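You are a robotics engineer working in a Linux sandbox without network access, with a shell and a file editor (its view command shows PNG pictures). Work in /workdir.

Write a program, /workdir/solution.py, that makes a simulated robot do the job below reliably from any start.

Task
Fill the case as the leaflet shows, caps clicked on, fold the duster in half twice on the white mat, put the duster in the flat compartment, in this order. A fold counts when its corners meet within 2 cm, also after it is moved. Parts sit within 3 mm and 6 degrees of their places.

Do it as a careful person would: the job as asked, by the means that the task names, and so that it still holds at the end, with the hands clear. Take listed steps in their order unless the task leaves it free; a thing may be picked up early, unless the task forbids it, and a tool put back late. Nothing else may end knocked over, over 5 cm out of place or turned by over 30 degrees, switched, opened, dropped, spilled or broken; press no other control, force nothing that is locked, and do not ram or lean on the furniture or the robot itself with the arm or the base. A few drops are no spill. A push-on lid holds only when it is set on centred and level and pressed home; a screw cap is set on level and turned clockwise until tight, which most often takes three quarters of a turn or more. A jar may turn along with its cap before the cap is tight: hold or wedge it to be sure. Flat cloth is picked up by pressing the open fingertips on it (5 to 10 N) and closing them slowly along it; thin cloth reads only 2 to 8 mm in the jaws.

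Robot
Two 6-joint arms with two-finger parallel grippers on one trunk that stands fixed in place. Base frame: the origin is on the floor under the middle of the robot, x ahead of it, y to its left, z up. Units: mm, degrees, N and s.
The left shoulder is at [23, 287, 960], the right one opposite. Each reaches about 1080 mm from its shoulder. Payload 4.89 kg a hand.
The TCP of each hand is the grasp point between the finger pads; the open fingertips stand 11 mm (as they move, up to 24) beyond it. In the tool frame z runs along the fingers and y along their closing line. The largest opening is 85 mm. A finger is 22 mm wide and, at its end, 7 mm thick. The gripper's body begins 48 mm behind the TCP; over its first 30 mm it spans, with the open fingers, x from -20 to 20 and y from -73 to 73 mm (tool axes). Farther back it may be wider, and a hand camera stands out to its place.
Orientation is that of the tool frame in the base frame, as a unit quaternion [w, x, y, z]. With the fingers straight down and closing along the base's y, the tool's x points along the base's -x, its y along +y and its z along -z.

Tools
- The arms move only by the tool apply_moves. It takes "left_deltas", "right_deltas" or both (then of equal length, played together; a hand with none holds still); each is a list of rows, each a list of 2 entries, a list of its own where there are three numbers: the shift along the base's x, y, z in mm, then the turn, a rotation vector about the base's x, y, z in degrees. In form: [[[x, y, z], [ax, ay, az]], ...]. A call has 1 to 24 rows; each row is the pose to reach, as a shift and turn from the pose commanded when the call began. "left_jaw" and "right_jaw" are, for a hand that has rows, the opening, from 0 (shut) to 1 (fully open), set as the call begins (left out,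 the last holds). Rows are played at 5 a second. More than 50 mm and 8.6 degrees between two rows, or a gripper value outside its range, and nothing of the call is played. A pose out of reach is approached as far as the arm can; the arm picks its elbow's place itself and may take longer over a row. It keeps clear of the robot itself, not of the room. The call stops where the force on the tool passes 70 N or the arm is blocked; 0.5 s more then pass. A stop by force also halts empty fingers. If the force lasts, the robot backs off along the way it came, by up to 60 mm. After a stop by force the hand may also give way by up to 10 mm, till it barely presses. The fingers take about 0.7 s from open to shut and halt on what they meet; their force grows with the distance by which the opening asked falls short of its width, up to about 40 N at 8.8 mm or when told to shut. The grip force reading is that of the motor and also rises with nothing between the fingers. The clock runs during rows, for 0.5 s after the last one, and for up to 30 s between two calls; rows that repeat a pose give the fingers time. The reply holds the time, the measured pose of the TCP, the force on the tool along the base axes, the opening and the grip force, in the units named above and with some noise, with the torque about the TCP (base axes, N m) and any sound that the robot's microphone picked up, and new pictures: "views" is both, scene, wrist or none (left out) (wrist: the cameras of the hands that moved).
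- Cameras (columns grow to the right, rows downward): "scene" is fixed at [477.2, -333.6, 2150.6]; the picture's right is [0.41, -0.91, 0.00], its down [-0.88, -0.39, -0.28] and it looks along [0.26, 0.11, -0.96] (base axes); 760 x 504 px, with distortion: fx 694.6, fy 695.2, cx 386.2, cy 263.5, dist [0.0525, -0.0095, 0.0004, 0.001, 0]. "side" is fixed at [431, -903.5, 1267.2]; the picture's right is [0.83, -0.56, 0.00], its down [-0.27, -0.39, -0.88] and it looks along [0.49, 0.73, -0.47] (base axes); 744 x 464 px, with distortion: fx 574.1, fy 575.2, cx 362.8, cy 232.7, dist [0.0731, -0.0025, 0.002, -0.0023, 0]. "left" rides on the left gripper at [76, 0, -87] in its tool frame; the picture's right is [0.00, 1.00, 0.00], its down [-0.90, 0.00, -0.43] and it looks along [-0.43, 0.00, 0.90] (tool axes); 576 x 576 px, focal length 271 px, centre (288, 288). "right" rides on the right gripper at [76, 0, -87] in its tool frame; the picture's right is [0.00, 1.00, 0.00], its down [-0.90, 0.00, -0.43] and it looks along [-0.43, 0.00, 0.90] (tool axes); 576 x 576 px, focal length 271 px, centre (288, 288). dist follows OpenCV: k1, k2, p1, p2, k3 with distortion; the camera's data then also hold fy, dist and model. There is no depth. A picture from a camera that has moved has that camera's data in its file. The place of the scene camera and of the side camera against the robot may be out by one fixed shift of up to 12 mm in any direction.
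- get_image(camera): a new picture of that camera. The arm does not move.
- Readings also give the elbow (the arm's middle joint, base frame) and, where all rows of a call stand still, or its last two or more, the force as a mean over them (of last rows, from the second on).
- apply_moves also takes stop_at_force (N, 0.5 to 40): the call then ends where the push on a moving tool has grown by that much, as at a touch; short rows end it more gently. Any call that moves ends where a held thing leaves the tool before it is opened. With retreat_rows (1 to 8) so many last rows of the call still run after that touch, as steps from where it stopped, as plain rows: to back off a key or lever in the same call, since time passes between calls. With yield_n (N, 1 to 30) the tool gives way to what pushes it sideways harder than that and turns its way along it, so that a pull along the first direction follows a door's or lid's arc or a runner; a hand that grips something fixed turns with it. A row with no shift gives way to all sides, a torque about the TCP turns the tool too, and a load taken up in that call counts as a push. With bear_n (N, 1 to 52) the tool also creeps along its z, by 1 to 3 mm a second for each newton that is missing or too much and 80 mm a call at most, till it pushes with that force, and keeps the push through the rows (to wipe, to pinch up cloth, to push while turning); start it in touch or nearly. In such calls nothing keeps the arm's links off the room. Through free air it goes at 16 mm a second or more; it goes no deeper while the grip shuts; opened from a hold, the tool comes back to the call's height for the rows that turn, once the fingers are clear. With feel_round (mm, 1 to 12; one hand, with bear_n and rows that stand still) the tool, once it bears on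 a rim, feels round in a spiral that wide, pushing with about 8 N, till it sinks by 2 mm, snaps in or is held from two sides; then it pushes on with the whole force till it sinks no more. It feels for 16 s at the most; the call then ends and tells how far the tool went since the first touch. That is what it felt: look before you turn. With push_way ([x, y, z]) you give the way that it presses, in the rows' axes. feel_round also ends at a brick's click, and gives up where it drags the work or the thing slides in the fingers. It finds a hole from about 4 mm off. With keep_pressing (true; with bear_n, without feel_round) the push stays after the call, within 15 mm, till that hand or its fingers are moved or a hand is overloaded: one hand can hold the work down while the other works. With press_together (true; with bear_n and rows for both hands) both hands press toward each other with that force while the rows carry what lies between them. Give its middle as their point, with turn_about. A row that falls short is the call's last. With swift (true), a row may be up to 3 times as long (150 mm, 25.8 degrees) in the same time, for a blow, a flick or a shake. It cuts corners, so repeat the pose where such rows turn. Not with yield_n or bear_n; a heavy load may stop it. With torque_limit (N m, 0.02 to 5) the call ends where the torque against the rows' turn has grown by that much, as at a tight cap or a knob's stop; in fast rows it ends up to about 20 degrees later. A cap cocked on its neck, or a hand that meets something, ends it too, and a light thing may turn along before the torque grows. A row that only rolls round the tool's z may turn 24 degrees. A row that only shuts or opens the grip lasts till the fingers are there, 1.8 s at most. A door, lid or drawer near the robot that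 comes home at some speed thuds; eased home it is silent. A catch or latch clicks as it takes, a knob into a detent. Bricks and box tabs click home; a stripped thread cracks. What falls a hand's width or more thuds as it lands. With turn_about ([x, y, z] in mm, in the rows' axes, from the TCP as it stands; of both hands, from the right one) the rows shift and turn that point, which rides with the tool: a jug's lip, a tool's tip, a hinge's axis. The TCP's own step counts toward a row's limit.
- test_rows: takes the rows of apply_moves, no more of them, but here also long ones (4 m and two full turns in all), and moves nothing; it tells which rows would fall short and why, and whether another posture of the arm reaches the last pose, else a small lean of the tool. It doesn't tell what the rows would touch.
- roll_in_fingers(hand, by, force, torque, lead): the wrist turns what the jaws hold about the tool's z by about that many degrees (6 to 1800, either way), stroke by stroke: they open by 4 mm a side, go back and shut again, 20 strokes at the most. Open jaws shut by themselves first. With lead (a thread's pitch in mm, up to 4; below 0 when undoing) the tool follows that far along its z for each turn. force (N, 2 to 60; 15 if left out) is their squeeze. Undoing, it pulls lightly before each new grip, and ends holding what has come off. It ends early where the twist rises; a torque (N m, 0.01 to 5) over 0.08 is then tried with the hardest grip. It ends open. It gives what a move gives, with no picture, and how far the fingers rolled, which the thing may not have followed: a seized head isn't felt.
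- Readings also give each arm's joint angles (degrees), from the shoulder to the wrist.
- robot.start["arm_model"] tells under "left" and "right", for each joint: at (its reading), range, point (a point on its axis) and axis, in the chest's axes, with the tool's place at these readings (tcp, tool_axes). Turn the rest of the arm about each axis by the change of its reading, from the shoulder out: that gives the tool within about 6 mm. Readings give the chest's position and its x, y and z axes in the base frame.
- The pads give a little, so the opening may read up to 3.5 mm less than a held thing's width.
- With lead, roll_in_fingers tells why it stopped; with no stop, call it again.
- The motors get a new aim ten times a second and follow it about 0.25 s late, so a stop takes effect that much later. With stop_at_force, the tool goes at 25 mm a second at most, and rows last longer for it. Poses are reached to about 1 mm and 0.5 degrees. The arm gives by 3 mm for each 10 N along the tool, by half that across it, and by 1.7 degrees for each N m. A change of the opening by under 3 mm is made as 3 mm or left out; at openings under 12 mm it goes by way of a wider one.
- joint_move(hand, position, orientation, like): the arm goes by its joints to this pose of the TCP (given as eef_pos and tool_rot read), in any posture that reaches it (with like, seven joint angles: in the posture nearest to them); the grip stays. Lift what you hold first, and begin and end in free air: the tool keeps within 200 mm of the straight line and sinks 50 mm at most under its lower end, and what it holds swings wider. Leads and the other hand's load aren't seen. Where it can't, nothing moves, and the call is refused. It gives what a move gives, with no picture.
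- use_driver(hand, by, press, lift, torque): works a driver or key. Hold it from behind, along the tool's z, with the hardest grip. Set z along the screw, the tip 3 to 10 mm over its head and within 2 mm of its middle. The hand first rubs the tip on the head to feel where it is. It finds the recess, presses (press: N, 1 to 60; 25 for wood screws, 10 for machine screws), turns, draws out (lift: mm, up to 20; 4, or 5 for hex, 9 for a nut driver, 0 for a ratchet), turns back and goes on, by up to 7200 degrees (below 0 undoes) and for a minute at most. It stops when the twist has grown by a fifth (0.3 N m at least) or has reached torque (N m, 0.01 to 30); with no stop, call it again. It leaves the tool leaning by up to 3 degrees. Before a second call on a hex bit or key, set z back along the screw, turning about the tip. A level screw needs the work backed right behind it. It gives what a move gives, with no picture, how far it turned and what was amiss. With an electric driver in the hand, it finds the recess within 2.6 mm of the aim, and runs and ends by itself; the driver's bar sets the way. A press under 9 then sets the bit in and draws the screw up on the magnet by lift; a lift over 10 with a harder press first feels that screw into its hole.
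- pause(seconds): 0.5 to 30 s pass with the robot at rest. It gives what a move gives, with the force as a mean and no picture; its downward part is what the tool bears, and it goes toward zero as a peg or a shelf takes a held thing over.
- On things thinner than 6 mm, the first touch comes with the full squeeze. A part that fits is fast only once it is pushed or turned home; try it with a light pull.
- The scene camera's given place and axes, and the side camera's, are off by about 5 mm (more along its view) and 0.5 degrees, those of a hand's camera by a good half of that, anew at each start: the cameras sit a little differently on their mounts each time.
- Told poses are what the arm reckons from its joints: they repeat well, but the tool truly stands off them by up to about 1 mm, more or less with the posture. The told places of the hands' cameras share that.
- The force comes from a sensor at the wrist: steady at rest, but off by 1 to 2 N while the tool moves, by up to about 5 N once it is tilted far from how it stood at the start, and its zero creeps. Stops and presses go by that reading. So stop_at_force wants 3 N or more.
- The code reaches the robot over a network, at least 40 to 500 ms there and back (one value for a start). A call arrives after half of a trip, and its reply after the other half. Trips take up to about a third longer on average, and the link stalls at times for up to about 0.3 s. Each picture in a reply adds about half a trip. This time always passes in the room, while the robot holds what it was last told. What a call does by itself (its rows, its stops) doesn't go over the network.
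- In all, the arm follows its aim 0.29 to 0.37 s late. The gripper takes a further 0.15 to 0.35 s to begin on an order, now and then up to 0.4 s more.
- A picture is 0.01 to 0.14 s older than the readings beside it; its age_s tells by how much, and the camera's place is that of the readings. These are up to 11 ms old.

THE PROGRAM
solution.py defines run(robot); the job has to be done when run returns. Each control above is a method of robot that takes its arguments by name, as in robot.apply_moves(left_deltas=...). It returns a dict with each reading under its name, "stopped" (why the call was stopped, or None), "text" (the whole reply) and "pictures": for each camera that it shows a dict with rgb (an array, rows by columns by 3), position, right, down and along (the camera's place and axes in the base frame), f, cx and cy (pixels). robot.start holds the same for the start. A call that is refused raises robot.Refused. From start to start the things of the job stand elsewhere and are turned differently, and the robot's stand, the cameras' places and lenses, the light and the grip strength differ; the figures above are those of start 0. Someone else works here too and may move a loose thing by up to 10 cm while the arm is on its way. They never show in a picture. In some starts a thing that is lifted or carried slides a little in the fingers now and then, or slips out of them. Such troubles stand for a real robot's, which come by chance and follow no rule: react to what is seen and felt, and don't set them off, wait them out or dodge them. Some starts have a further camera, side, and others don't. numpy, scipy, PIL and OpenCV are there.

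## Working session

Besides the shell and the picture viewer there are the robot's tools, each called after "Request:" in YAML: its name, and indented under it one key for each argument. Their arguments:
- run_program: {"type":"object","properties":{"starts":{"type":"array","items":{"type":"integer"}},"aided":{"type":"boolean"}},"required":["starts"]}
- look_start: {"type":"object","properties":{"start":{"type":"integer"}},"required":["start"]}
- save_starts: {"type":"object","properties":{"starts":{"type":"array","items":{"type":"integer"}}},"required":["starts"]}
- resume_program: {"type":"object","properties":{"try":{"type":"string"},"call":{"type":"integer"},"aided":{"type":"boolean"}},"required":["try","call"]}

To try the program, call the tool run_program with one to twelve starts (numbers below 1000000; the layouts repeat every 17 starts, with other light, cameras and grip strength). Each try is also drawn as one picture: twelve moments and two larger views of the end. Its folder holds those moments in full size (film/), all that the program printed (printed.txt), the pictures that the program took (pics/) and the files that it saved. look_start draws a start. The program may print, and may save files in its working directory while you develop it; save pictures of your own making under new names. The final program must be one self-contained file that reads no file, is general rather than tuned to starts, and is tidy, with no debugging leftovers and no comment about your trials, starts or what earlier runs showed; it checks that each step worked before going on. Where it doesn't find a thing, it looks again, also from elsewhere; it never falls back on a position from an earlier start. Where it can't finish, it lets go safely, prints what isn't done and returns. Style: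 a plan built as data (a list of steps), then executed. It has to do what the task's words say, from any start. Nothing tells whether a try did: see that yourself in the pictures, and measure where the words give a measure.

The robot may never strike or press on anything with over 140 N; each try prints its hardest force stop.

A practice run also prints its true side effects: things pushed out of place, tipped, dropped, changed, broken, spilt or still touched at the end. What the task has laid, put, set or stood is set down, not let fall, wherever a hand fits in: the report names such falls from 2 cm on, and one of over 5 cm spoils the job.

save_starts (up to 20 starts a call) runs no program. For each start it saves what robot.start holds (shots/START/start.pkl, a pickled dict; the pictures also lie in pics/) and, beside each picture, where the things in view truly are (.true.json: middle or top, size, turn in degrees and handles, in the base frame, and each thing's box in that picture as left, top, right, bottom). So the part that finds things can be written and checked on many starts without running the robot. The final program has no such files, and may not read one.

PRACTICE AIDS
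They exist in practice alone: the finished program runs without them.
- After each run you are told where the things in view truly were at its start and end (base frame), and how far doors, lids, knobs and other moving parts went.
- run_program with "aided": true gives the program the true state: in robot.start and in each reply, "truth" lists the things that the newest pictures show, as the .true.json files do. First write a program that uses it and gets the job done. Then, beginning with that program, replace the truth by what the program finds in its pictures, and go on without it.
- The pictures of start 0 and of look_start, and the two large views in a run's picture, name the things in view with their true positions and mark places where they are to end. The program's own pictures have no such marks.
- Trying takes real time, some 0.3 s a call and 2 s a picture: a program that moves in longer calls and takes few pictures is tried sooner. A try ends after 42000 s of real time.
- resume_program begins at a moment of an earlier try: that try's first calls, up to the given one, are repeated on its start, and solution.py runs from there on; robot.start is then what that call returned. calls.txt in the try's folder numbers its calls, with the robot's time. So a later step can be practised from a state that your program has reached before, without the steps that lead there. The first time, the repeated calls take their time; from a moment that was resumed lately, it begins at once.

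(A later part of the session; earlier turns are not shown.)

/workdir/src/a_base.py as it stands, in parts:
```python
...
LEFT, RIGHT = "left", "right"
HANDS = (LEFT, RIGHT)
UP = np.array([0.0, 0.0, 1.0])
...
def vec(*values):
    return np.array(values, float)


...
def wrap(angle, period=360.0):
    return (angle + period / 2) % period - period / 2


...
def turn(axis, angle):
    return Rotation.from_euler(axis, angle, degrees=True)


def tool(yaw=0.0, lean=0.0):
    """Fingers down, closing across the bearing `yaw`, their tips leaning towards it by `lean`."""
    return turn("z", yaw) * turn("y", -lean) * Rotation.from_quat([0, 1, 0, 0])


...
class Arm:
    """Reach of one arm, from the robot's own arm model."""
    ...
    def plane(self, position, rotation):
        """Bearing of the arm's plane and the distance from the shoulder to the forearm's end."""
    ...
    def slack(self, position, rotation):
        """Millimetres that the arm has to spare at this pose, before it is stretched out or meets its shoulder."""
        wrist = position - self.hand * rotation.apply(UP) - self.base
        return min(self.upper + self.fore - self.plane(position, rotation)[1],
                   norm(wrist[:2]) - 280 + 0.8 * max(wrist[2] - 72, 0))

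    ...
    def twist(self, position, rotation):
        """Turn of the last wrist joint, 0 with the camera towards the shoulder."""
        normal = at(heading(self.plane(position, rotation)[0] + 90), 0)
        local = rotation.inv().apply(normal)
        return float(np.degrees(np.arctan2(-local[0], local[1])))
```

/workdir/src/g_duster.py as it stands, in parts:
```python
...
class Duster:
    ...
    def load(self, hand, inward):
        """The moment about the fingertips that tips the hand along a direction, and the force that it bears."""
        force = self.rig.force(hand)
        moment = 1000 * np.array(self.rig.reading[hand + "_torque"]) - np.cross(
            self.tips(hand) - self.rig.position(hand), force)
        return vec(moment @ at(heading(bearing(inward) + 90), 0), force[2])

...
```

```bash
cd /workdir && cat exp/dev.py exp/lib2.py; cat src/c_set.py; cat src/d_vision.py
```

```text
# ================================================================ dev hooks (not part of the final program)
import time, pickle, os, traceback, sys
np.set_printoptions(suppress=True)
T0=time.time(); DEV={'n':0,'truth':None,'img':0}
def P(*a):
    with open('log.txt','a') as f: print(*a,file=f)
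def thing(name):
    r=[t for t in (DEV['truth'] or []) if t['name']==name]
    return r[0] if r else None
def true_corners():
    d=thing('duster'); return None if d is None else np.array(d['own_corners'])
_init=Rig.__init__
def _rinit(s,robot):
    if 'arm_model' not in robot.start:
        st=pickle.load(open('/workdir/shots/1/start.pkl','rb')); robot.start['arm_model']=st['arm_model']
    DEV['truth']=robot.start.get('truth'); _init(s,robot)
Rig.__init__=_rinit
_call=Rig.call
def _c(s,control,**a):
    r=_call(s,control,**a); DEV['n']+=1
    if r.get('truth'): DEV['truth']=r['truth']
    fr=[f.name for f in traceback.extract_stack()[:-1] if f.name not in('move','go','shift','stay','travel','view','run','<module>','follow','_c','wrapped','_run_module_as_main','_run_code','snap')][-2:]
    hs=[h for h in HANDS if h+'_deltas' in a or a.get('hand')==h]
    ex=[l for l in r['text'].split('\n') if not l.startswith(('left_','right_','chest','t:','left joints','right joints')) and l.strip() and control!='get_image']
    d=thing('duster') if DEV.get('cloth') else None
    P('#%d t=%.0f r=%.0f'%(DEV['n'],s.reading['t'],time.time()-T0),'/'.join(fr),control if control!='apply_moves' else '',*['%s%s F%s g%.1f/%.0f'%(h[0],s.position(h),s.force(h).round(0).astype(int),s.gap(h),s.reading[h+'_gripper_force']) for h in hs],
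      '' if d is None else ('%s '%str(np.array(d['own_corners']).astype(int).tolist()).replace(' ','') if DEV['cloth']>1 or control=='get_image' else '')+'%.2f z%d'%(d['lies_open'],d['top_z']),' | '.join(ex).replace('stopped in row','STOP').replace('; the commanded pose','#').split('#')[0].replace('the force on the tool changed by as much as was asked','force')[:500])
    return r
Rig.call=_c
NAMES={'red eyepiece':'red eyepiece','yellow eyepiece':'yellow eyepiece','blue eyepiece':'blue eyepiece','brass extender tube':'tube','lens fluid bottle':'bottle','orange dust blower':'blower','white eye cap':'white cap','green tube cap':'green cap','teal bottle cap':'teal cap'}
def tr(name): return [(t['centre'],t['tilt']) for t in (DEV['truth'] or []) if NAMES.get(t['name'])==name]
def spy(owner,name,after=None):
    f=owner[name] if isinstance(owner,dict) else getattr(owner,name)
    def wrapped(*a,**k):
        if after is None: P('=====',name,[x for x in a[1:] if isinstance(x,(str,int,float))])
        r=f(*a,**k)
        if after: P('  >>',name,after(r,*a))
        return r
    if isinstance(owner,dict): owner[name]=wrapped
    else: setattr(owner,name,wrapped)
spy(Bench,'seat'); spy(Bench,'cap'); spy(Bench,'survey'); spy(Bench,'put_back'); spy(Bench,'press')
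spy(Bench,'plan_hold',lambda r,*a:np.round(r))
spy(Bench,'lower',lambda r,*a:round(r,1))
spy(Bench,'shows',lambda r,s,n,*a:(r,tr(n)))
spy(Bench,'follow_case',lambda r,s:(s.case.middle.round(1),round(s.case.yaw,2)))
spy(Bench,'notice',lambda r,s,v:(len(r),len(s.loose),sum(s.left.values()),'WRONG' if DEV['truth'] and any(tr(n) and min(norm(np.array(c[:2])-p) for c,_ in tr(n))>10 for n,p in s.loose) else '',' '.join('%s%s'%(n[:3]+n[-3:],p.round().astype(int).tolist()) for n,p in s.loose)))
spy(globals(),'fit_part',lambda r,v,n,f:(n,r.round(1),(r-f[:2]).round(1),min([(np.array(c[:2])-r).round(1).tolist() for c,_ in tr(n)],key=norm,default=None)))
spy(globals(),'fit_mount',lambda r,s,*a:(r[0].round(2),r[1].round(1),round(r[2],2),[len(d) for _,d in s]))
if 1:
    _oi=Outline.__init__
    def _o(s,plan,*a,**k):
        name='o%03d'%DEV['n']; C=true_corners()
        im=np.clip(plan.rgb[:,:,::-1]*(215/np.percentile(plan.rgb,97)),0,255).astype(np.uint8).copy()
        pickle.dump(dict(rgb=plan.rgb.astype(np.uint8),seen=plan.seen,origin=plan.origin,scale=plan.scale,true=C),open(name+'.pkl','wb'))
        try: _oi(s,plan,*a,**k)
        except Trouble: cv2.imwrite(name+'.png',im); raise
        cv2.polylines(im,[plan.cell(s.points).round().astype(np.int32)],True,(0,255,0),1)
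        if C is not None:
            for i,c in enumerate(C): cv2.circle(im,tuple(plan.cell(c).round().astype(int).tolist()),4,(0,0,255),-1 if c[2]<747 else 1)
        im=np.ascontiguousarray(im.transpose(1,0,2)[::-1,::-1]); H,W=im.shape[:2]
        def near(t): return '' if C is None else '*%d'%np.linalg.norm(C[:,:2]-t.place,axis=1).argmin() if np.linalg.norm(C[:,:2]-t.place,axis=1).min()<9 else ''
        for t in s.tips:
            x,y=plan.cell(t.place)
            if t.score>0.04: cv2.putText(im,'%d'%(100*t.score),(int(W-y),int(H-x)),0,0.7,(255,120,0),2)
        cv2.putText(im,'cover %.2f %s'%(s.cover,'' if s.whole else 'cut'),(200,90),0,0.9,(0,255,255),2)
        cv2.imwrite(name+'.png',im[60:-60,20:-80]); P('OUTLINE',name,'cover %.3f'%s.cover,'whole',s.whole,'tips',' '.join('%s%s:%.2f'%(t.place.round().astype(int).tolist(),near(t),t.score) for t in s.tips if t.score>0.08 or near(t)),*quad(s))
    Outline.__init__=_o
    for _n in ('open_by_edge','open_by_corner','widen','smooth','drape','halve','quarter','stow','lay_halves'): spy(Duster,_n)
    spy(Duster,'pinch',lambda r,s,g,*a:(r,' '.join('%s%.1f/%.0f(rise %.1f lean %.0f)'%(h[0].upper(),s.rig.gap(h),s.rig.reading[h+'_gripper_force'],g[h].rise,np.degrees(np.arccos(-g[h].upright.apply(UP)[2]))) for h in g)))
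    spy(Outline,'misfit',lambda r,*a:round(r,1))
    def quad(s):
        if s.cover<0.2: return []
        Q=s.corners(); C=true_corners(); out=['\n  QUAD sides',[round(norm(Q[i]-Q[i-1])) for i in (1,2,3,0)],'gaps',[round(np.linalg.norm(s.points-q,axis=1).min()) for q in Q]]
        if C is not None:
            D=sorted(round(norm(a-b)) for a,b in itertools.combinations(C,2))
            out+=['TRUE d',D if D[0]<45 else '',str([(C[i]-at(Q[np.linalg.norm(Q-C[i,:2],axis=1).argmin()],742)).round().astype(int).tolist() for i in range(4)]).replace(' ','')]
        return out
def cloth_setup(robot):
    rig=Rig(robot); DEV['cloth']=1; b=Bench(rig)
    c=thing('eyepiece case'); m=thing('white mat')
    if c is None or m is None:
        rig.call('get_image',camera='scene'); c=thing('eyepiece case'); m=thing('white mat')
    b.case=Case(c['centre'][:2],c['yaw']+90)
    b.tops={n:BED+KINDS[n].height+3 for n in HOLES}
    d=Duster(rig,b); d.mat=np.array(m['top'][:2])
    return rig,b,d
def variant():
    q=open('/workdir/exp/queue').read().strip().split('\n'); open('/workdir/exp/queue','w').write('\n'.join(q[1:])); P('NOTE',q[0]); return eval('dict(%s)'%q[0])
MOUNTS={(740,200):[0.94,-0.85,7.59,0.07,-0.24,-0.09],(790,300):[0.68,-1.47,7.06,0.16,-0.25,-0.09],(440,50):[2.46,1.22,3.17,-0.04,-0.08,-0.05]}
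def setup(robot):
    rig,b,d=cloth_setup(robot); DEV['cloth']=2
    rig.mounts[LEFT]=np.array(MOUNTS.get(tuple(d.mat.round().astype(int).tolist()),[0,0,4,0,0,0]),float)
    return rig,b,d
def tilted(way,angle):
    "fingertips swing towards way"
    return Rotation.from_rotvec(at(heading(bearing(way)-90),0)*angle,degrees=True)
def run(robot):
    try: run1(robot)
    except Trouble as e: P('TROUBLE',e)


# ---------------------------------------------------------------- the set and its case

@dataclass
class Kind:
    """One sort of part. All are round and stand upright; heights count from the foot."""
    radius: float
    height: float
    grip: float  # height of the finger pads' hold; 0 is as low as the table allows
    marks: list  # rings that give it away: (colours, height, inner and outer radius, share that will do)
    edges: list  # circles that show sharply: (height, radius, degrees to each side of the camera)
    count: int = 1


def eyepiece(colour):
    marks = [(colour, 62, 11.5, 14.5, 1), ("lens", 61, 0, 8, 0.9), (f"{colour} lens dark", 44, 13, 17, 0.8)]
    return Kind(18.5, 62, 46, marks, [(62, 14.9, 180), (62, 11.1, 180)])


def cap(colour, radius, count=1):
    marks = [(colour, 14, 0, radius / 2, 1), (colour, 14, radius - 4, radius - 1.5, 1),
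             ("table", 7, radius + 6, radius + 10, 0.9), (f"not {colour}", 7, radius + 4, radius + 8, 1)]
    return Kind(radius, 14, 0, marks, [(14, radius - 0.1, 180)], count)


KINDS = {
    "blower": Kind(22.5, 102, 42, [("orange", 18, 10, 16, 1), ("orange", 43, 15, 22, 1), ("orange", 66, 11, 17, 1)],
                   [(71.5, 5.5, 80)]),
    "red eyepiece": eyepiece("red"),
    "yellow eyepiece": eyepiece("yellow"),
    "blue eyepiece": eyepiece("blue"),
    "tube": Kind(19.5, 78, 56, [("yellow white", 78, 16.5, 19, 1), ("yellow", 78, 16.5, 19, 0.6),
                                ("table teal white", 76, 0, 11, 0.9)], [(78, 19.1, 180), (78, 15.9, 180)]),
    "bottle": Kind(13, 80, 48, [("white", 80, 0, 7.5, 1), ("not white", 80, 10, 15, 0.35), ("teal", 30, 0, 15, 0.3),
                                ("teal white", 25, 0, 11, 0.9), ("teal white", 55, 0, 11, 0.9),
                                ("table teal", 52, 10, 12.5, 0.5), ("not white", 10, 17, 23, 0.75)],
                   [(80, 8, 180), (65, 8.2, 70), (44, 12.7, 70)]),
    "green cap": cap("green", 22.5),
    "white cap": cap("white", 19, 3),
    "teal cap": cap("teal", 11),
}
BULB = (43.0, vec(22.8, 22.8, 35.6))  # the blower's bulb: height of its middle, and its half axes
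TABLE = 740.0
WALL = TABLE + 24  # top of the case
RIM = TABLE + 22  # top of the block with the holes
BED = TABLE + 5  # floor of the holes and of the compartment
MAT = 336.0
CASE = vec(324, 198)
PITCH = 62.0
# Places in the case's own axes: from its middle towards the holes, and to the left of that.
DOTS = {"red": vec(34.5, PITCH), "yellow": vec(34.5, 0), "blue": vec(34.5, -PITCH)}
HOLES = {"red eyepiece": vec(60.5, PITCH), "yellow eyepiece": vec(60.5, 0), "blue eyepiece": vec(60.5, -PITCH),
         "blower": vec(125.5, PITCH), "bottle": vec(125.5, 0), "tube": vec(125.5, -PITCH)}
OVERLAP = 11.0  # how far a cap reaches down over its part
COMPARTMENT = vec(-65.5, 0)


class Case:
    def __init__(self, middle, yaw):
        self.middle, self.yaw = np.asarray(middle, float), float(yaw)

    @classmethod
    def through(cls, dots):
        """The case whose dots lie at the given places."""
        names = [name for name in DOTS if name in dots]
        case = cls((0, 0), wrap(bearing(dots[names[0]] - dots[names[-1]]) - 90))
        return cls(np.mean([dots[name] - case.place(DOTS[name]) for name in names], axis=0), case.yaw)

    def place(self, local):
        local = np.asarray(local, float)
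        return self.middle + local[..., :1] * heading(self.yaw) + local[..., 1:] * heading(self.yaw + 90)

    def local(self, places):
        return (np.asarray(places, float)[..., :2] - self.middle) @ np.column_stack(
            [heading(self.yaw), heading(self.yaw + 90)])


# ---------------------------------------------------------------- finding things

def colours(view):
    """Soft masks of the colours that tell the things apart."""
    blurred = cv2.GaussianBlur(view.rgb.astype(np.float32) / 255, (0, 0), 0.5)
    hue, sat, value = np.moveaxis(cv2.cvtColor(blurred, cv2.COLOR_RGB2HSV), -1, 0)

    def hued(middle, half, least):
        return (ramp(np.abs(wrap(hue - middle)), half + 5, half) * ramp(sat, least - 0.1, least)
                * ramp(value, 0.08, 0.16))

    teal = hued(182, 16, 0.3)
    table = cv2.blur(teal * value, (121, 121)) / (cv2.blur(teal, (121, 121)) + 1e-3) + 1e-3
    light = ramp(value / table, 1.12, 1.35)
    grey = ramp(sat, 0.28, 0.16)
    return {"red": hued(351, 16, 0.3), "orange": hued(18, 6, 0.55), "yellow": hued(48, 14, 0.3),
            "green": hued(131, 16, 0.35), "blue": hued(223, 12, 0.35), "lens": hued(233, 11, 0.25),
            "teal": teal * light, "table": teal * (1 - light), "grey": grey,
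            "white": grey * ramp(value, 0.35, 0.5), "dark": ramp(value, 0.45, 0.3) * ramp(sat, 0.55, 0.4),
            "purple": hued(268, 20, 0.25)}


def mask_of(masks, names):
    """The mask of any of the named colours, or after "not" of none of them."""
    mask = np.minimum(sum(masks[name] for name in names.split() if name != "not"), 1)
    return 1 - mask if names.startswith("not") else mask


def oblong_mean(plan, mask, inner, outer):
    """For each cell, the mean of a mask between two rectangles (half sizes in mm) round it."""
    sizes = [2 * np.round(np.broadcast_to(half, 2) / plan.scale).astype(int) + 1 for half in (inner, outer)]
    small, large = (cv2.boxFilter(plan.of(mask), -1, size.tolist(), normalize=False,
                                  borderType=cv2.BORDER_CONSTANT) for size in sizes)
    return (large - small) / (sizes[1].prod() - sizes[0].prod())


def find_mat(view, middle, half, scale):
    """The middle of the white mat, or None."""
    masks, plan = colours(view), Plan(view, middle, half, TABLE + 2, scale)
    score = (oblong_mean(plan, mask_of(masks, "white purple"), 0, MAT / 2 - 2)
             * oblong_mean(plan, mask_of(masks, "table teal"), MAT / 2, MAT / 2 + 20)
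             * ramp(oblong_mean(plan, masks["purple"], 0, MAT / 2), 0.01, 0.04))
    found = plan.peaks(score, 0.25, MAT, 1)
    return found[0][1] if found else None


def guess_case(view, middle, half):
    """Places where the case may lie, the likeliest first."""
    masks, plan = colours(view), Plan(view, middle, half, RIM, 6)
    score = (oblong_mean(plan, mask_of(masks, "grey dark"), 0, CASE / 2 - 10)
             * oblong_mean(plan, mask_of(masks, "table teal"), CASE / 2, CASE / 2 + 30))
    return [place for _, place in plan.peaks(score, 0.15, 200, 3)]


def find_dots(view, middle, half):
    """Pixels of the case's coloured dots within `half` mm of a place; two of the three will do."""
    masks, plan = colours(view), Plan(view, middle, half, RIM)
    around = plan.ring_mean(masks["grey"], 7, 9)
    whole = plan.ring_mean(view.free, 0, 7) > 0.99
    spots = {name: plan.peaks(plan.ring_mean(masks[name], 0, 4) * around * whole, 0.3, 10, 4) for name in DOTS}
    best = (0, {})
    for names in [tuple(DOTS), *itertools.combinations(DOTS, 2)]:
        for chosen in itertools.product(*(spots[name] for name in names)):
            places = {name: place for name, (_, place) in zip(names, chosen)}
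            case = Case.through(places)
            if abs(case.yaw) < 60 and all(norm(case.place(DOTS[n]) - places[n]) < 3 for n in names):
                best = max(best, (sum(score for score, _ in chosen), places), key=lambda b: b[0])
    pixels = {}
    for name, place in best[1].items():
        close = Plan(view, place, 8, RIM, 0.25)
        chroma = np.ptp(close.rgb, axis=-1)
        moments = cv2.moments(ramp(chroma, 0.3 * chroma.max(), 0.7 * chroma.max()))
        cell = vec(moments["m10"], moments["m01"]) / moments["m00"]
        pixels[name] = view.project(at(close.place(cell), RIM))
    return pixels


def case_from(view, dots):
    return Case.through({name: view.on_plane(pixel, RIM)[:2] for name, pixel in dots.items()})


def mat_edges(view, middle):
    """(outward bearing, pixel) for points on the edges of the mat that lies about the given place."""
    masks, found = colours(view), []
    images = (masks["white"], mask_of(masks, "table teal"), view.rgb[..., 0].astype(np.float32))
    depths = np.arange(-45, 45, 0.5)
    for angle, along in itertools.product((0, 90, 180, 270), range(-135, 136, 15)):
        places = middle + (MAT / 2 + depths[:, None]) * heading(angle) + along * heading(angle + 90)
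        pixels = view.project(np.column_stack([places, np.full(len(places), TABLE + 2)]))
        white, table, red = (view.sample(pixels, image) * view.sees(pixels) for image in images)
        step = [white[i - 18:i - 6].mean() * table[i + 6:i + 18].mean() for i in range(18, len(depths) - 18)]
        if max(step) > 0.6:
            i = 18 + int(np.mean(np.flatnonzero(step > 0.9 * max(step))))
            share = ramp(red[i - 12:i + 12], red[i + 12:i + 18].mean(), red[i - 18:i - 12].mean())
            found.append((angle, pixels[int(round(i - 12.5 + share.sum()))]))
    return found


def fit_mount(sightings, errors, first):
    """How a hand camera truly sits, a thing's measures and the misfit, from (view, marks) at several poses."""
    def misfit(x):
        for view, _ in sightings:
            view.correct(x[:6])
        return np.concatenate([x[:3] / 3, x[3:6] / 0.3] + [errors(*sighting, x[6:]) for sighting in sightings])

    fit = least_squares(misfit, np.r_[np.zeros(6), first], loss="soft_l1", f_scale=2)
    return fit.x[:6], fit.x[6:], float(np.sqrt(np.mean(fit.fun ** 2)))


def dot_errors(view, dots, pose):
    case = Case(pose[:2], pose[2])
    return np.ravel([view.project(at(case.place(DOTS[name]), RIM)) - pixel for name, pixel in dots.items()]) / 0.25


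def mat_errors(view, edges, pose):
    angles, pixels = (np.array(column, float) for column in zip(*edges))
    places = view.on_plane(pixels, TABLE + 2)[:, :2] - pose[:2]
    return (places * heading(angles + pose[2]).T).sum(1) - MAT / 2


def likeness(view, masks, name, foot, half):
    """A ground plan, how much each of its cells looks like the part's foot, and where that can be told."""
    score, seen = 1.0, True
    for names, height, inner, outer, enough in KINDS[name].marks:
        if foot[2] > TABLE and (names == "table" or names.startswith("not")):
            continue
        plan = Plan(view, foot, half, foot[2] + height, 2.0)
        shown = plan.ring_mean(view.free, inner, outer)
        share = plan.ring_mean(mask_of(masks, names), inner, outer) / np.maximum(shown, 0.1)
        score = score * ramp(share, 0, enough)
        seen = seen & (shown > (0.5 if outer > KINDS[name].radius else 0.9))
    return plan, score * seen, seen


def envelope(name, foot):
    """Points round a standing part."""
    kind = KINDS[name]
    ring = (kind.radius + 2) * heading(np.arange(0, 360, 30)).T
    return np.array([foot + at(point, z) for point in ring for z in (0, min(kind.height, 82))])


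def edge_lines(name, foot, eye):
    """The lines along which a part shows sharp edges to a camera at `eye`."""
    lines = []
    for height, radius, half in KINDS[name].edges:
        angles = bearing(eye - foot) + np.linspace(-half, half, int(half / 3))
        lines.append(foot + np.column_stack([radius * heading(angles).T, np.full(len(angles), height)]))
    if name == "blower":
        middle, axes = foot + UP * BULB[0], BULB[1]
        sight = (eye - middle) / axes
        across = unit(np.cross(sight, vec(0.3, 1, 0)))
        circle = heading(np.linspace(0, 360, 90)).T @ np.array([across, np.cross(unit(sight), across)])
        lines.append(middle + axes * (sight / norm(sight) ** 2 + circle * np.sqrt(1 - norm(sight) ** -2)))
    return lines


def fit_part(view, name, foot):
    """The place of a part to a fraction of a millimetre, from its edges and a rough place."""
    image = cv2.GaussianBlur(view.rgb.astype(np.float32), (0, 0), 0.7)
    for step, count in ((0.8, 8), (0.2, 5)):
        lines = edge_lines(name, foot, view.position)
        tangents = np.vstack([np.gradient(view.project(line), axis=0) for line in lines])
        normals = 0.7 * tangents[:, ::-1] * (1, -1) / np.linalg.norm(tangents, axis=1, keepdims=True)
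        shifts = step * np.array([(i, j, 0) for i in range(-count, count + 1) for j in range(-count, count + 1)])
        pixels = view.project(np.vstack(lines) + shifts[:, None])
        contrast = np.linalg.norm(view.sample(pixels + normals, image) - view.sample(pixels - normals, image), axis=2)
        foot = foot + shifts[np.sqrt(contrast).mean(1).argmax()]
    return foot[:2]
```

```bash
cd /workdir
python3 tmp/mont.py tmp/m.png 5 0.6 runs/002_start1/pics/00[5679]_right.png runs/003_start1/pics/01[036]_right.png runs/004_start*/pics/00[89]_*.png runs/004_start*/pics/010_right.png runs/005_start*/pics/009_right.png 2>&1 | tail -3; ls exp; cat tmp/mont.py
```

```text
dev.py
e1.py
e2.py
e3.py
e4.py
lib0.py
lib1.py
lib2.py
old_f_outline.py
old_g_duster.py
queue
x.py
x_case1.py
x_case2.py
x_cloth.py
x_crease.py
x_ear.py
x_flip.py
x_fold.py
x_fold1.py
x_mid.py
x_move.py
x_page.py
x_pinch.py
x_reach.py
x_rel.py
x_scoop.py
x_spread.py
x_tent.py
import sys, cv2, numpy as np
# usage: mont.py out cols scale [r] files...
out=sys.argv[1]; cols=int(sys.argv[2]); sc=float(sys.argv[3]); fs=sys.argv[4:]
ims=[]
for f in fs:
    im=cv2.imread(f)
    im=cv2.resize(im,None,fx=sc,fy=sc,interpolation=cv2.INTER_CUBIC if sc>1 else cv2.INTER_AREA)
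    cv2.putText(im,f.split('/')[-1][:-4],(3,14),0,0.5,(0,255,255),1); ims.append(im)
H=max(i.shape[0] for i in ims); W=max(i.shape[1] for i in ims)
rows=(len(ims)+cols-1)//cols
M=np.zeros((H*rows,W*cols,3),np.uint8)
for k,i in enumerate(ims): M[k//cols*H:k//cols*H+i.shape[0],k%cols*W:k%cols*W+i.shape[1]]=i
cv2.imwrite(out,M)
```

View /workdir/tmp/m.png

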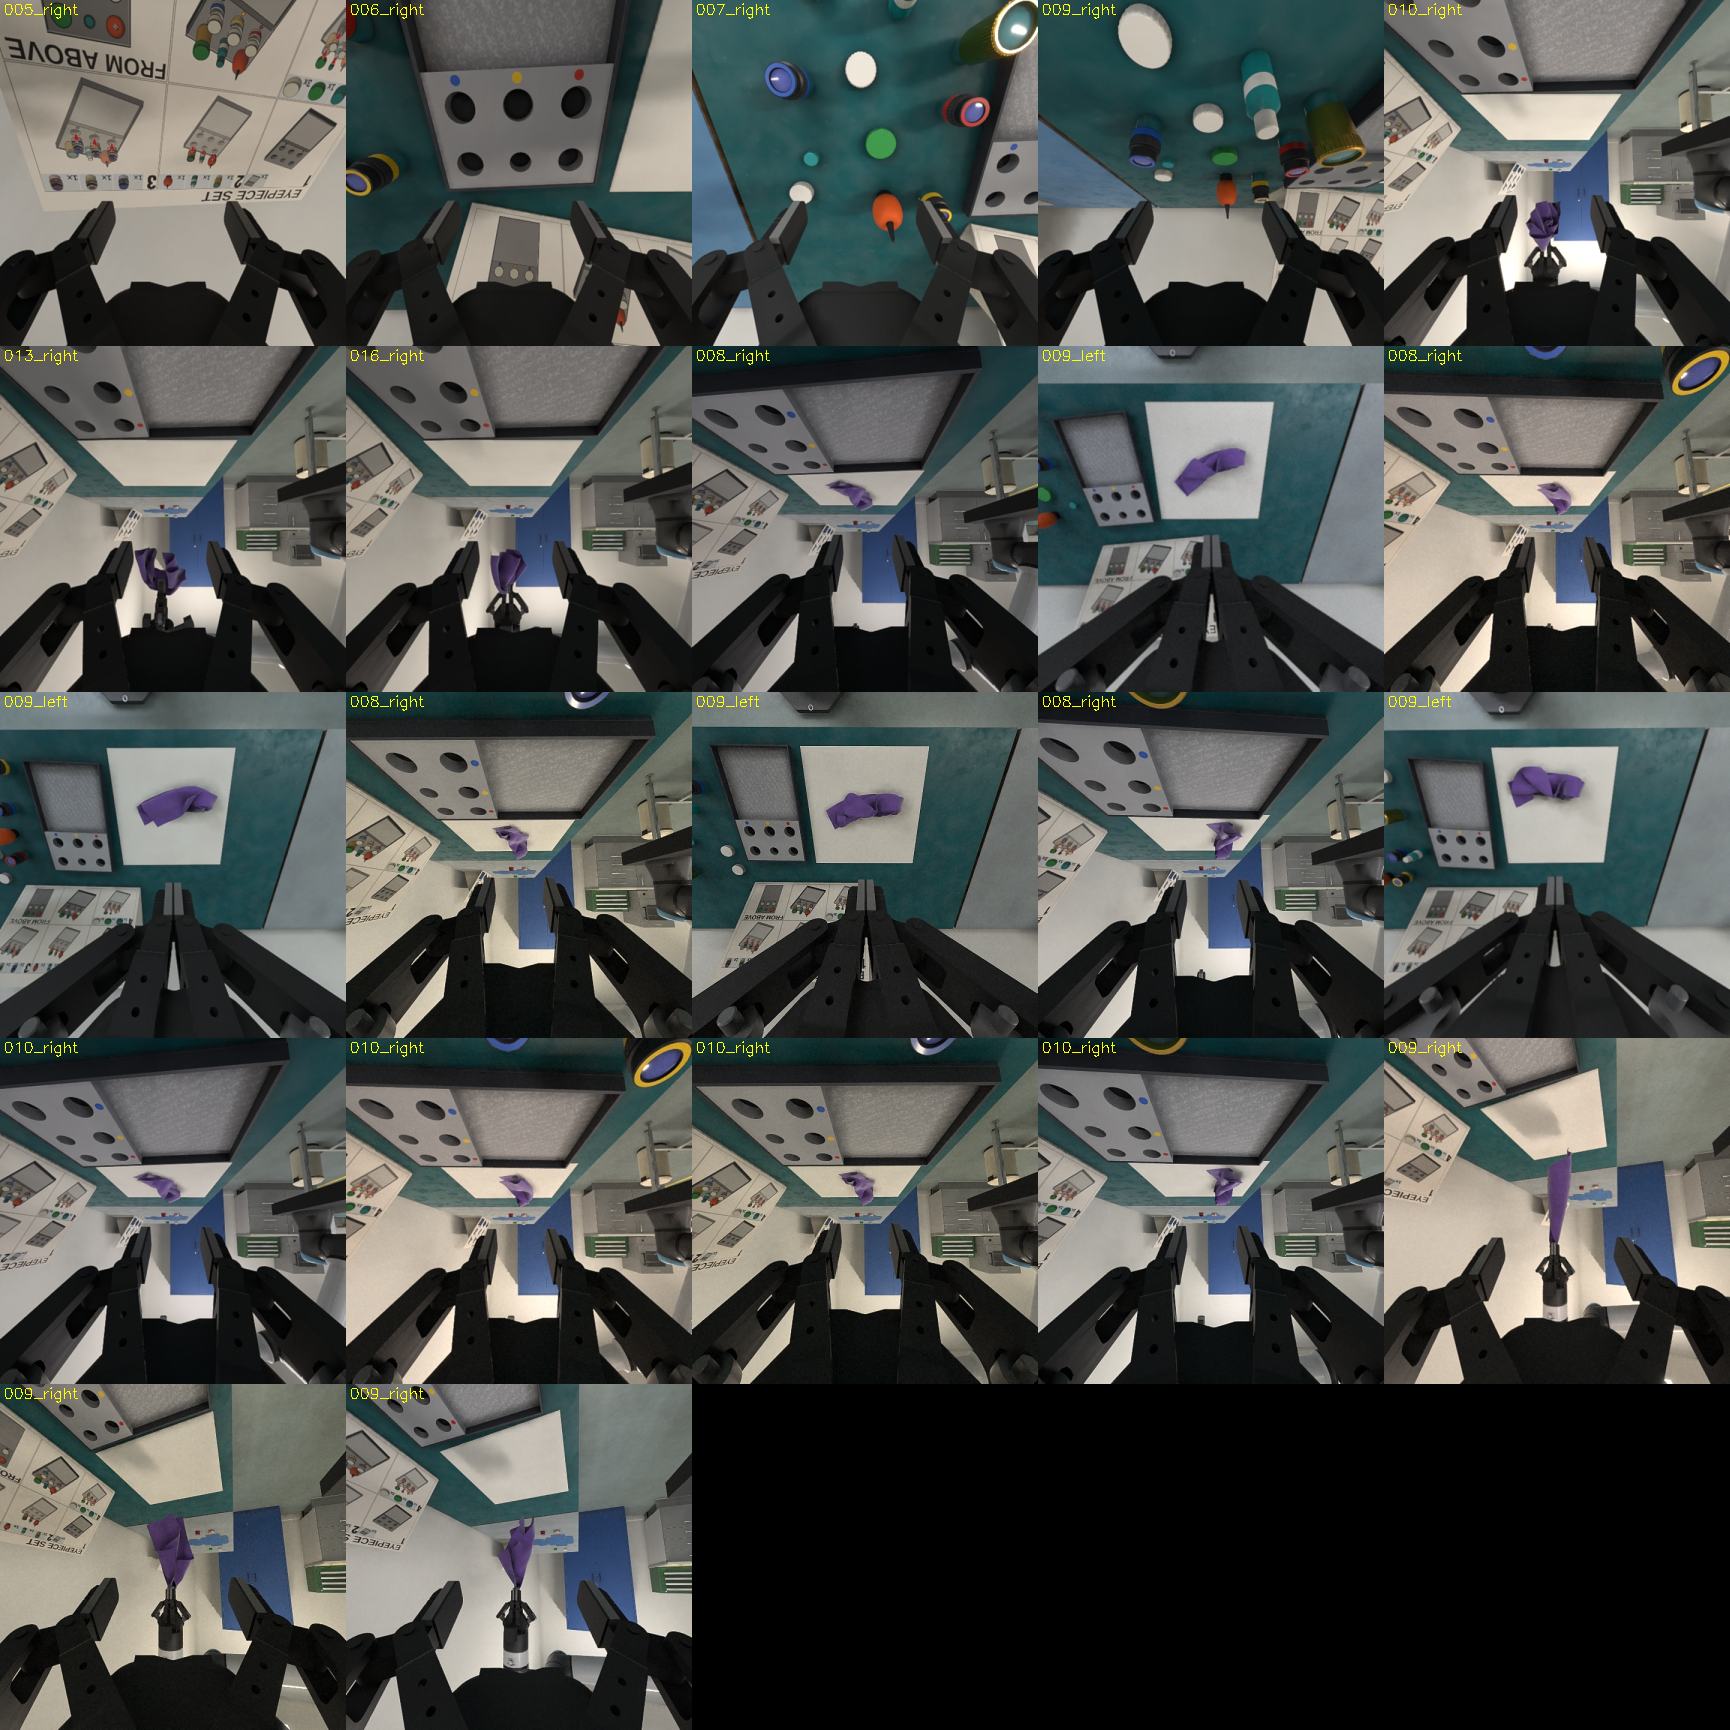

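```bash
cd /workdir && cat > tmp/heap.py <<'E'
import json,glob,numpy as np,pickle
exec(open('src/a_base.py').read())
for k in range(17):
    T=json.load(open(glob.glob(f'shots/{k}/pics/*scene.true.json')[0]))
    T=T if isinstance(T,list) else T.get('things',T)
    d=[t for t in T if t['name']=='duster']; m=[t for t in T if t['name']=='white mat']
    if not d: print(k,'none'); continue
    d=d[0]; c=np.array(m[0]['top'])
    print(k,c[:2],(np.array(d['own_corners'])-c).round().astype(int).tolist(),{a:b for a,b in d.items() if a in('top_z','lies_open','centre','size')})
print(d)
st=pickle.load(open('shots/1/start.pkl','rb')); arms={h:Arm(st['arm_model'][h],np.array(st['chest position'])) for h in HANDS}
for h in HANDS:
    a=arms[h]; print(h,a.base,a.upper,a.fore,a.hand,a.knuckle,a.offset, st['arm_model'][h]['range'])
    for z,back,roll in ((1130,0,0),(1130,215,0),(1500,0,170*(1 if h==LEFT else -1))):
        out=[]
        for yaw in range(-90,91,15):
            R=tool(yaw,90)*turn('z',roll); p=vec(740,0,z)-R.apply(UP)*back
            out.append('%d:%d/%d/%d'%(yaw,a.slack(p,R),wrap(yaw-a.plane(p,R)[0]),a.twist(p,R)))
        print(' ',z,back,' '.join(out))
E
python3 tmp/heap.py | cut -c1-420
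```

```text
0 [840. 150.] [[-33, 59, 1], [-22, -19, 1], [50, -141, 1], [-67, -60, 1]] {'centre': [827.0, 130.0, 757.0], 'top_z': 787.0, 'lies_open': 0.23}
1 [690. 300.] [[-122, 80, 1], [-79, 16, 1], [13, -67, 1], [-105, -32, 1]] {'centre': [609.0, 322.0, 758.0], 'top_z': 795.0, 'lies_open': 0.19}
2 [740. 250.] [[-60, 119, 1], [-44, 44, 0], [32, -86, 1], [25, -56, 1]] {'centre': [703.0, 275.0, 757.0], 'top_z': 798.0, 'lies_open': 0.22}
3 [440.  50.] [[-68, 87, 1], [-15, 11, 1], [31, -99, 5], [-86, -7, 1]] {'centre': [394.0, 60.0, 760.0], 'top_z': 799.0, 'lies_open': 0.25}
4 [690. 300.] [[-49, 93, 1], [1, 47, 7], [50, -94, 1], [-58, -25, 0]] {'centre': [671.0, 314.0, 757.0], 'top_z': 797.0, 'lies_open': 0.21}
5 [690. 300.] [[14, 70, 1], [37, 8, 3], [29, -129, 1], [16, 13, 36]] {'centre': [695.0, 292.0, 759.0], 'top_z': 795.0, 'lies_open': 0.19}
6 [540. 150.] [[-116, 81, 1], [-51, 25, 0], [24, -81, 1], [-67, -36, 22]] {'centre': [476.0, 154.0, 761.0], 'top_z': 808.0, 'lies_open': 0.2}
7 [690. 300.] [[-94, 71, 1], [-67, -2, 0], [-26, -124, 1], [-115, -30, 0]] {'centre': [613.0, 290.0, 762.0], 'top_z': 803.0, 'lies_open': 0.2}
8 [790. 300.] [[-22, 82, 1], [0, 15, 0], [55, -112, 1], [34, 20, 5]] {'centre': [790.0, 306.0, 758.0], 'top_z': 801.0, 'lies_open': 0.19}
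9 [740. 200.] [[18, 130, 1], [52, 51, 1], [58, -70, 1], [-21, 29, 0]] {'centre': [761.0, 246.0, 763.0], 'top_z': 804.0, 'lies_open': 0.19}
10 [740. 150.] [[-28, 98, 1], [-22, 23, 0], [-19, -112, 1], [-83, -1, 12]] {'centre': [702.0, 163.0, 757.0], 'top_z': 795.0, 'lies_open': 0.2}
11 [790. 300.] [[-64, 53, 1], [-22, -19, 0], [48, -118, 1], [-59, -61, 17]] {'centre': [761.0, 274.0, 761.0], 'top_z': 803.0, 'lies_open': 0.19}
12 [740. 200.] [[-60, 76, 1], [-9, -1, 1], [90, -76, 1], [-33, -40, 0]] {'centre': [732.0, 207.0, 758.0], 'top_z': 791.0, 'lies_open': 0.2}
13 [690. 300.] [[-50, 108, 1], [-14, 37, 1], [35, -83, 1], [-94, -11, 1]] {'centre': [657.0, 320.0, 759.0], 'top_z': 801.0, 'lies_open': 0.22}
14 [790. 300.] [[-24, 52, 1], [13, -13, 1], [100, -123, 1], [-21, -52, 1]] {'centre': [806.0, 282.0, 758.0], 'top_z': 798.0, 'lies_open': 0.21}
15 [790. 200.] [[-8, 105, 1], [17, 27, 11], [8, -93, 1], [21, -69, 6]] {'centre': [773.0, 221.0, 761.0], 'top_z': 802.0, 'lies_open': 0.21}
16 [690. 200.] [[-26, 65, 1], [39, 9, 1], [98, -101, 1], [-28, -48, 1]] {'centre': [696.0, 190.0, 759.0], 'top_z': 803.0, 'lies_open': 0.24}
{'name': 'duster', 'centre': [696.0, 190.0, 759.0], 'corners': [[788.0, 99.0, 743.0], [703.0, 281.0, 766.0], [663.0, 284.0, 775.0], [678.0, 84.0, 750.0]], 'top_z': 803.0, 'own_corners': [[664.0, 265.0, 743.0], [729.0, 209.0, 743.0], [788.0, 99.0, 743.0], [662.0, 152.0, 743.0]], 'lies_open': 0.24, 'box': [337, 342, 435, 451]}
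left [ 60.  419.9 960.1] 424.9644151719804 392.00802165757136 242.08032999999998 100.01859841519932 -133.9823420533682 [[-170.0, 170.0], [-95.0, 112.0], [0.0, 0.0], [2.0, 164.0], [-66.0, 273.0], [-170.0, 170.0], [-175.0, 175.0]]
  1130 0 -90:123/-86/0 -75:182/-70/0 -60:230/-52/0 -45:262/-32/0 -30:271/-11/0 -15:256/10/0 0:221/31/0 15:169/50/0 30:109/68/0 45:45/84/0 60:-56/99/179 75:-112/113/179 90:-160/126/180
  1130 215 -90:96/-104/-179 -75:207/-90/-179 -60:250/-74/0 -45:167/-51/0 -30:140/-19/0 -15:182/16/0 0:273/45/0 15:239/67/0 30:118/85/0 45:-40/99/179 60:-144/112/179 75:-237/124/180 90:-317/135/180
  1500 0 -90:-1/-86/-170 -75:48/-70/-170 -60:87/-52/-170 -45:112/-32/-170 -30:119/-11/-170 -15:108/10/-170 0:79/31/-170 15:37/50/-169 30:-13/68/-170 45:-68/84/-169 60:-231/99/9 75:-278/113/9 90:-319/126/9
right [  60.  -420.1  960.1] 425.00675726436026 392.06828098745365 242.06 100.02275985481864 134.03677951960003 [[-170.0, 170.0], [-95.0, 112.0], [0.0, 0.0], [2.0, 164.0], [-66.0, 273.0], [-170.0, 170.0], [-175.0, 175.0]]
  1130 0 -90:-160/-126/-180 -75:-112/-113/-179 -60:-56/-99/-179 -45:45/-84/0 -30:109/-68/0 -15:169/-50/0 0:221/-31/0 15:256/-10/0 30:271/11/0 45:262/32/0 60:230/52/0 75:182/70/0 90:123/86/0
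  1130 215 -90:-317/-135/-180 -75:-237/-124/-180 -60:-144/-112/-179 -45:-40/-100/-179 -30:118/-85/0 -15:239/-67/0 0:273/-45/0 15:182/-16/0 30:141/19/0 45:168/51/0 60:250/74/0 75:208/90/179 90:96/104/179
  1500 0 -90:-319/-126/-9 -75:-278/-113/-9 -60:-231/-99/-9 -45:-68/-84/169 -30:-13/-68/170 -15:37/-50/169 0:79/-31/170 15:108/-10/170 30:119/11/170 45:112/32/170 60:87/52/170 75:48/70/170 90:-1/86/170
```

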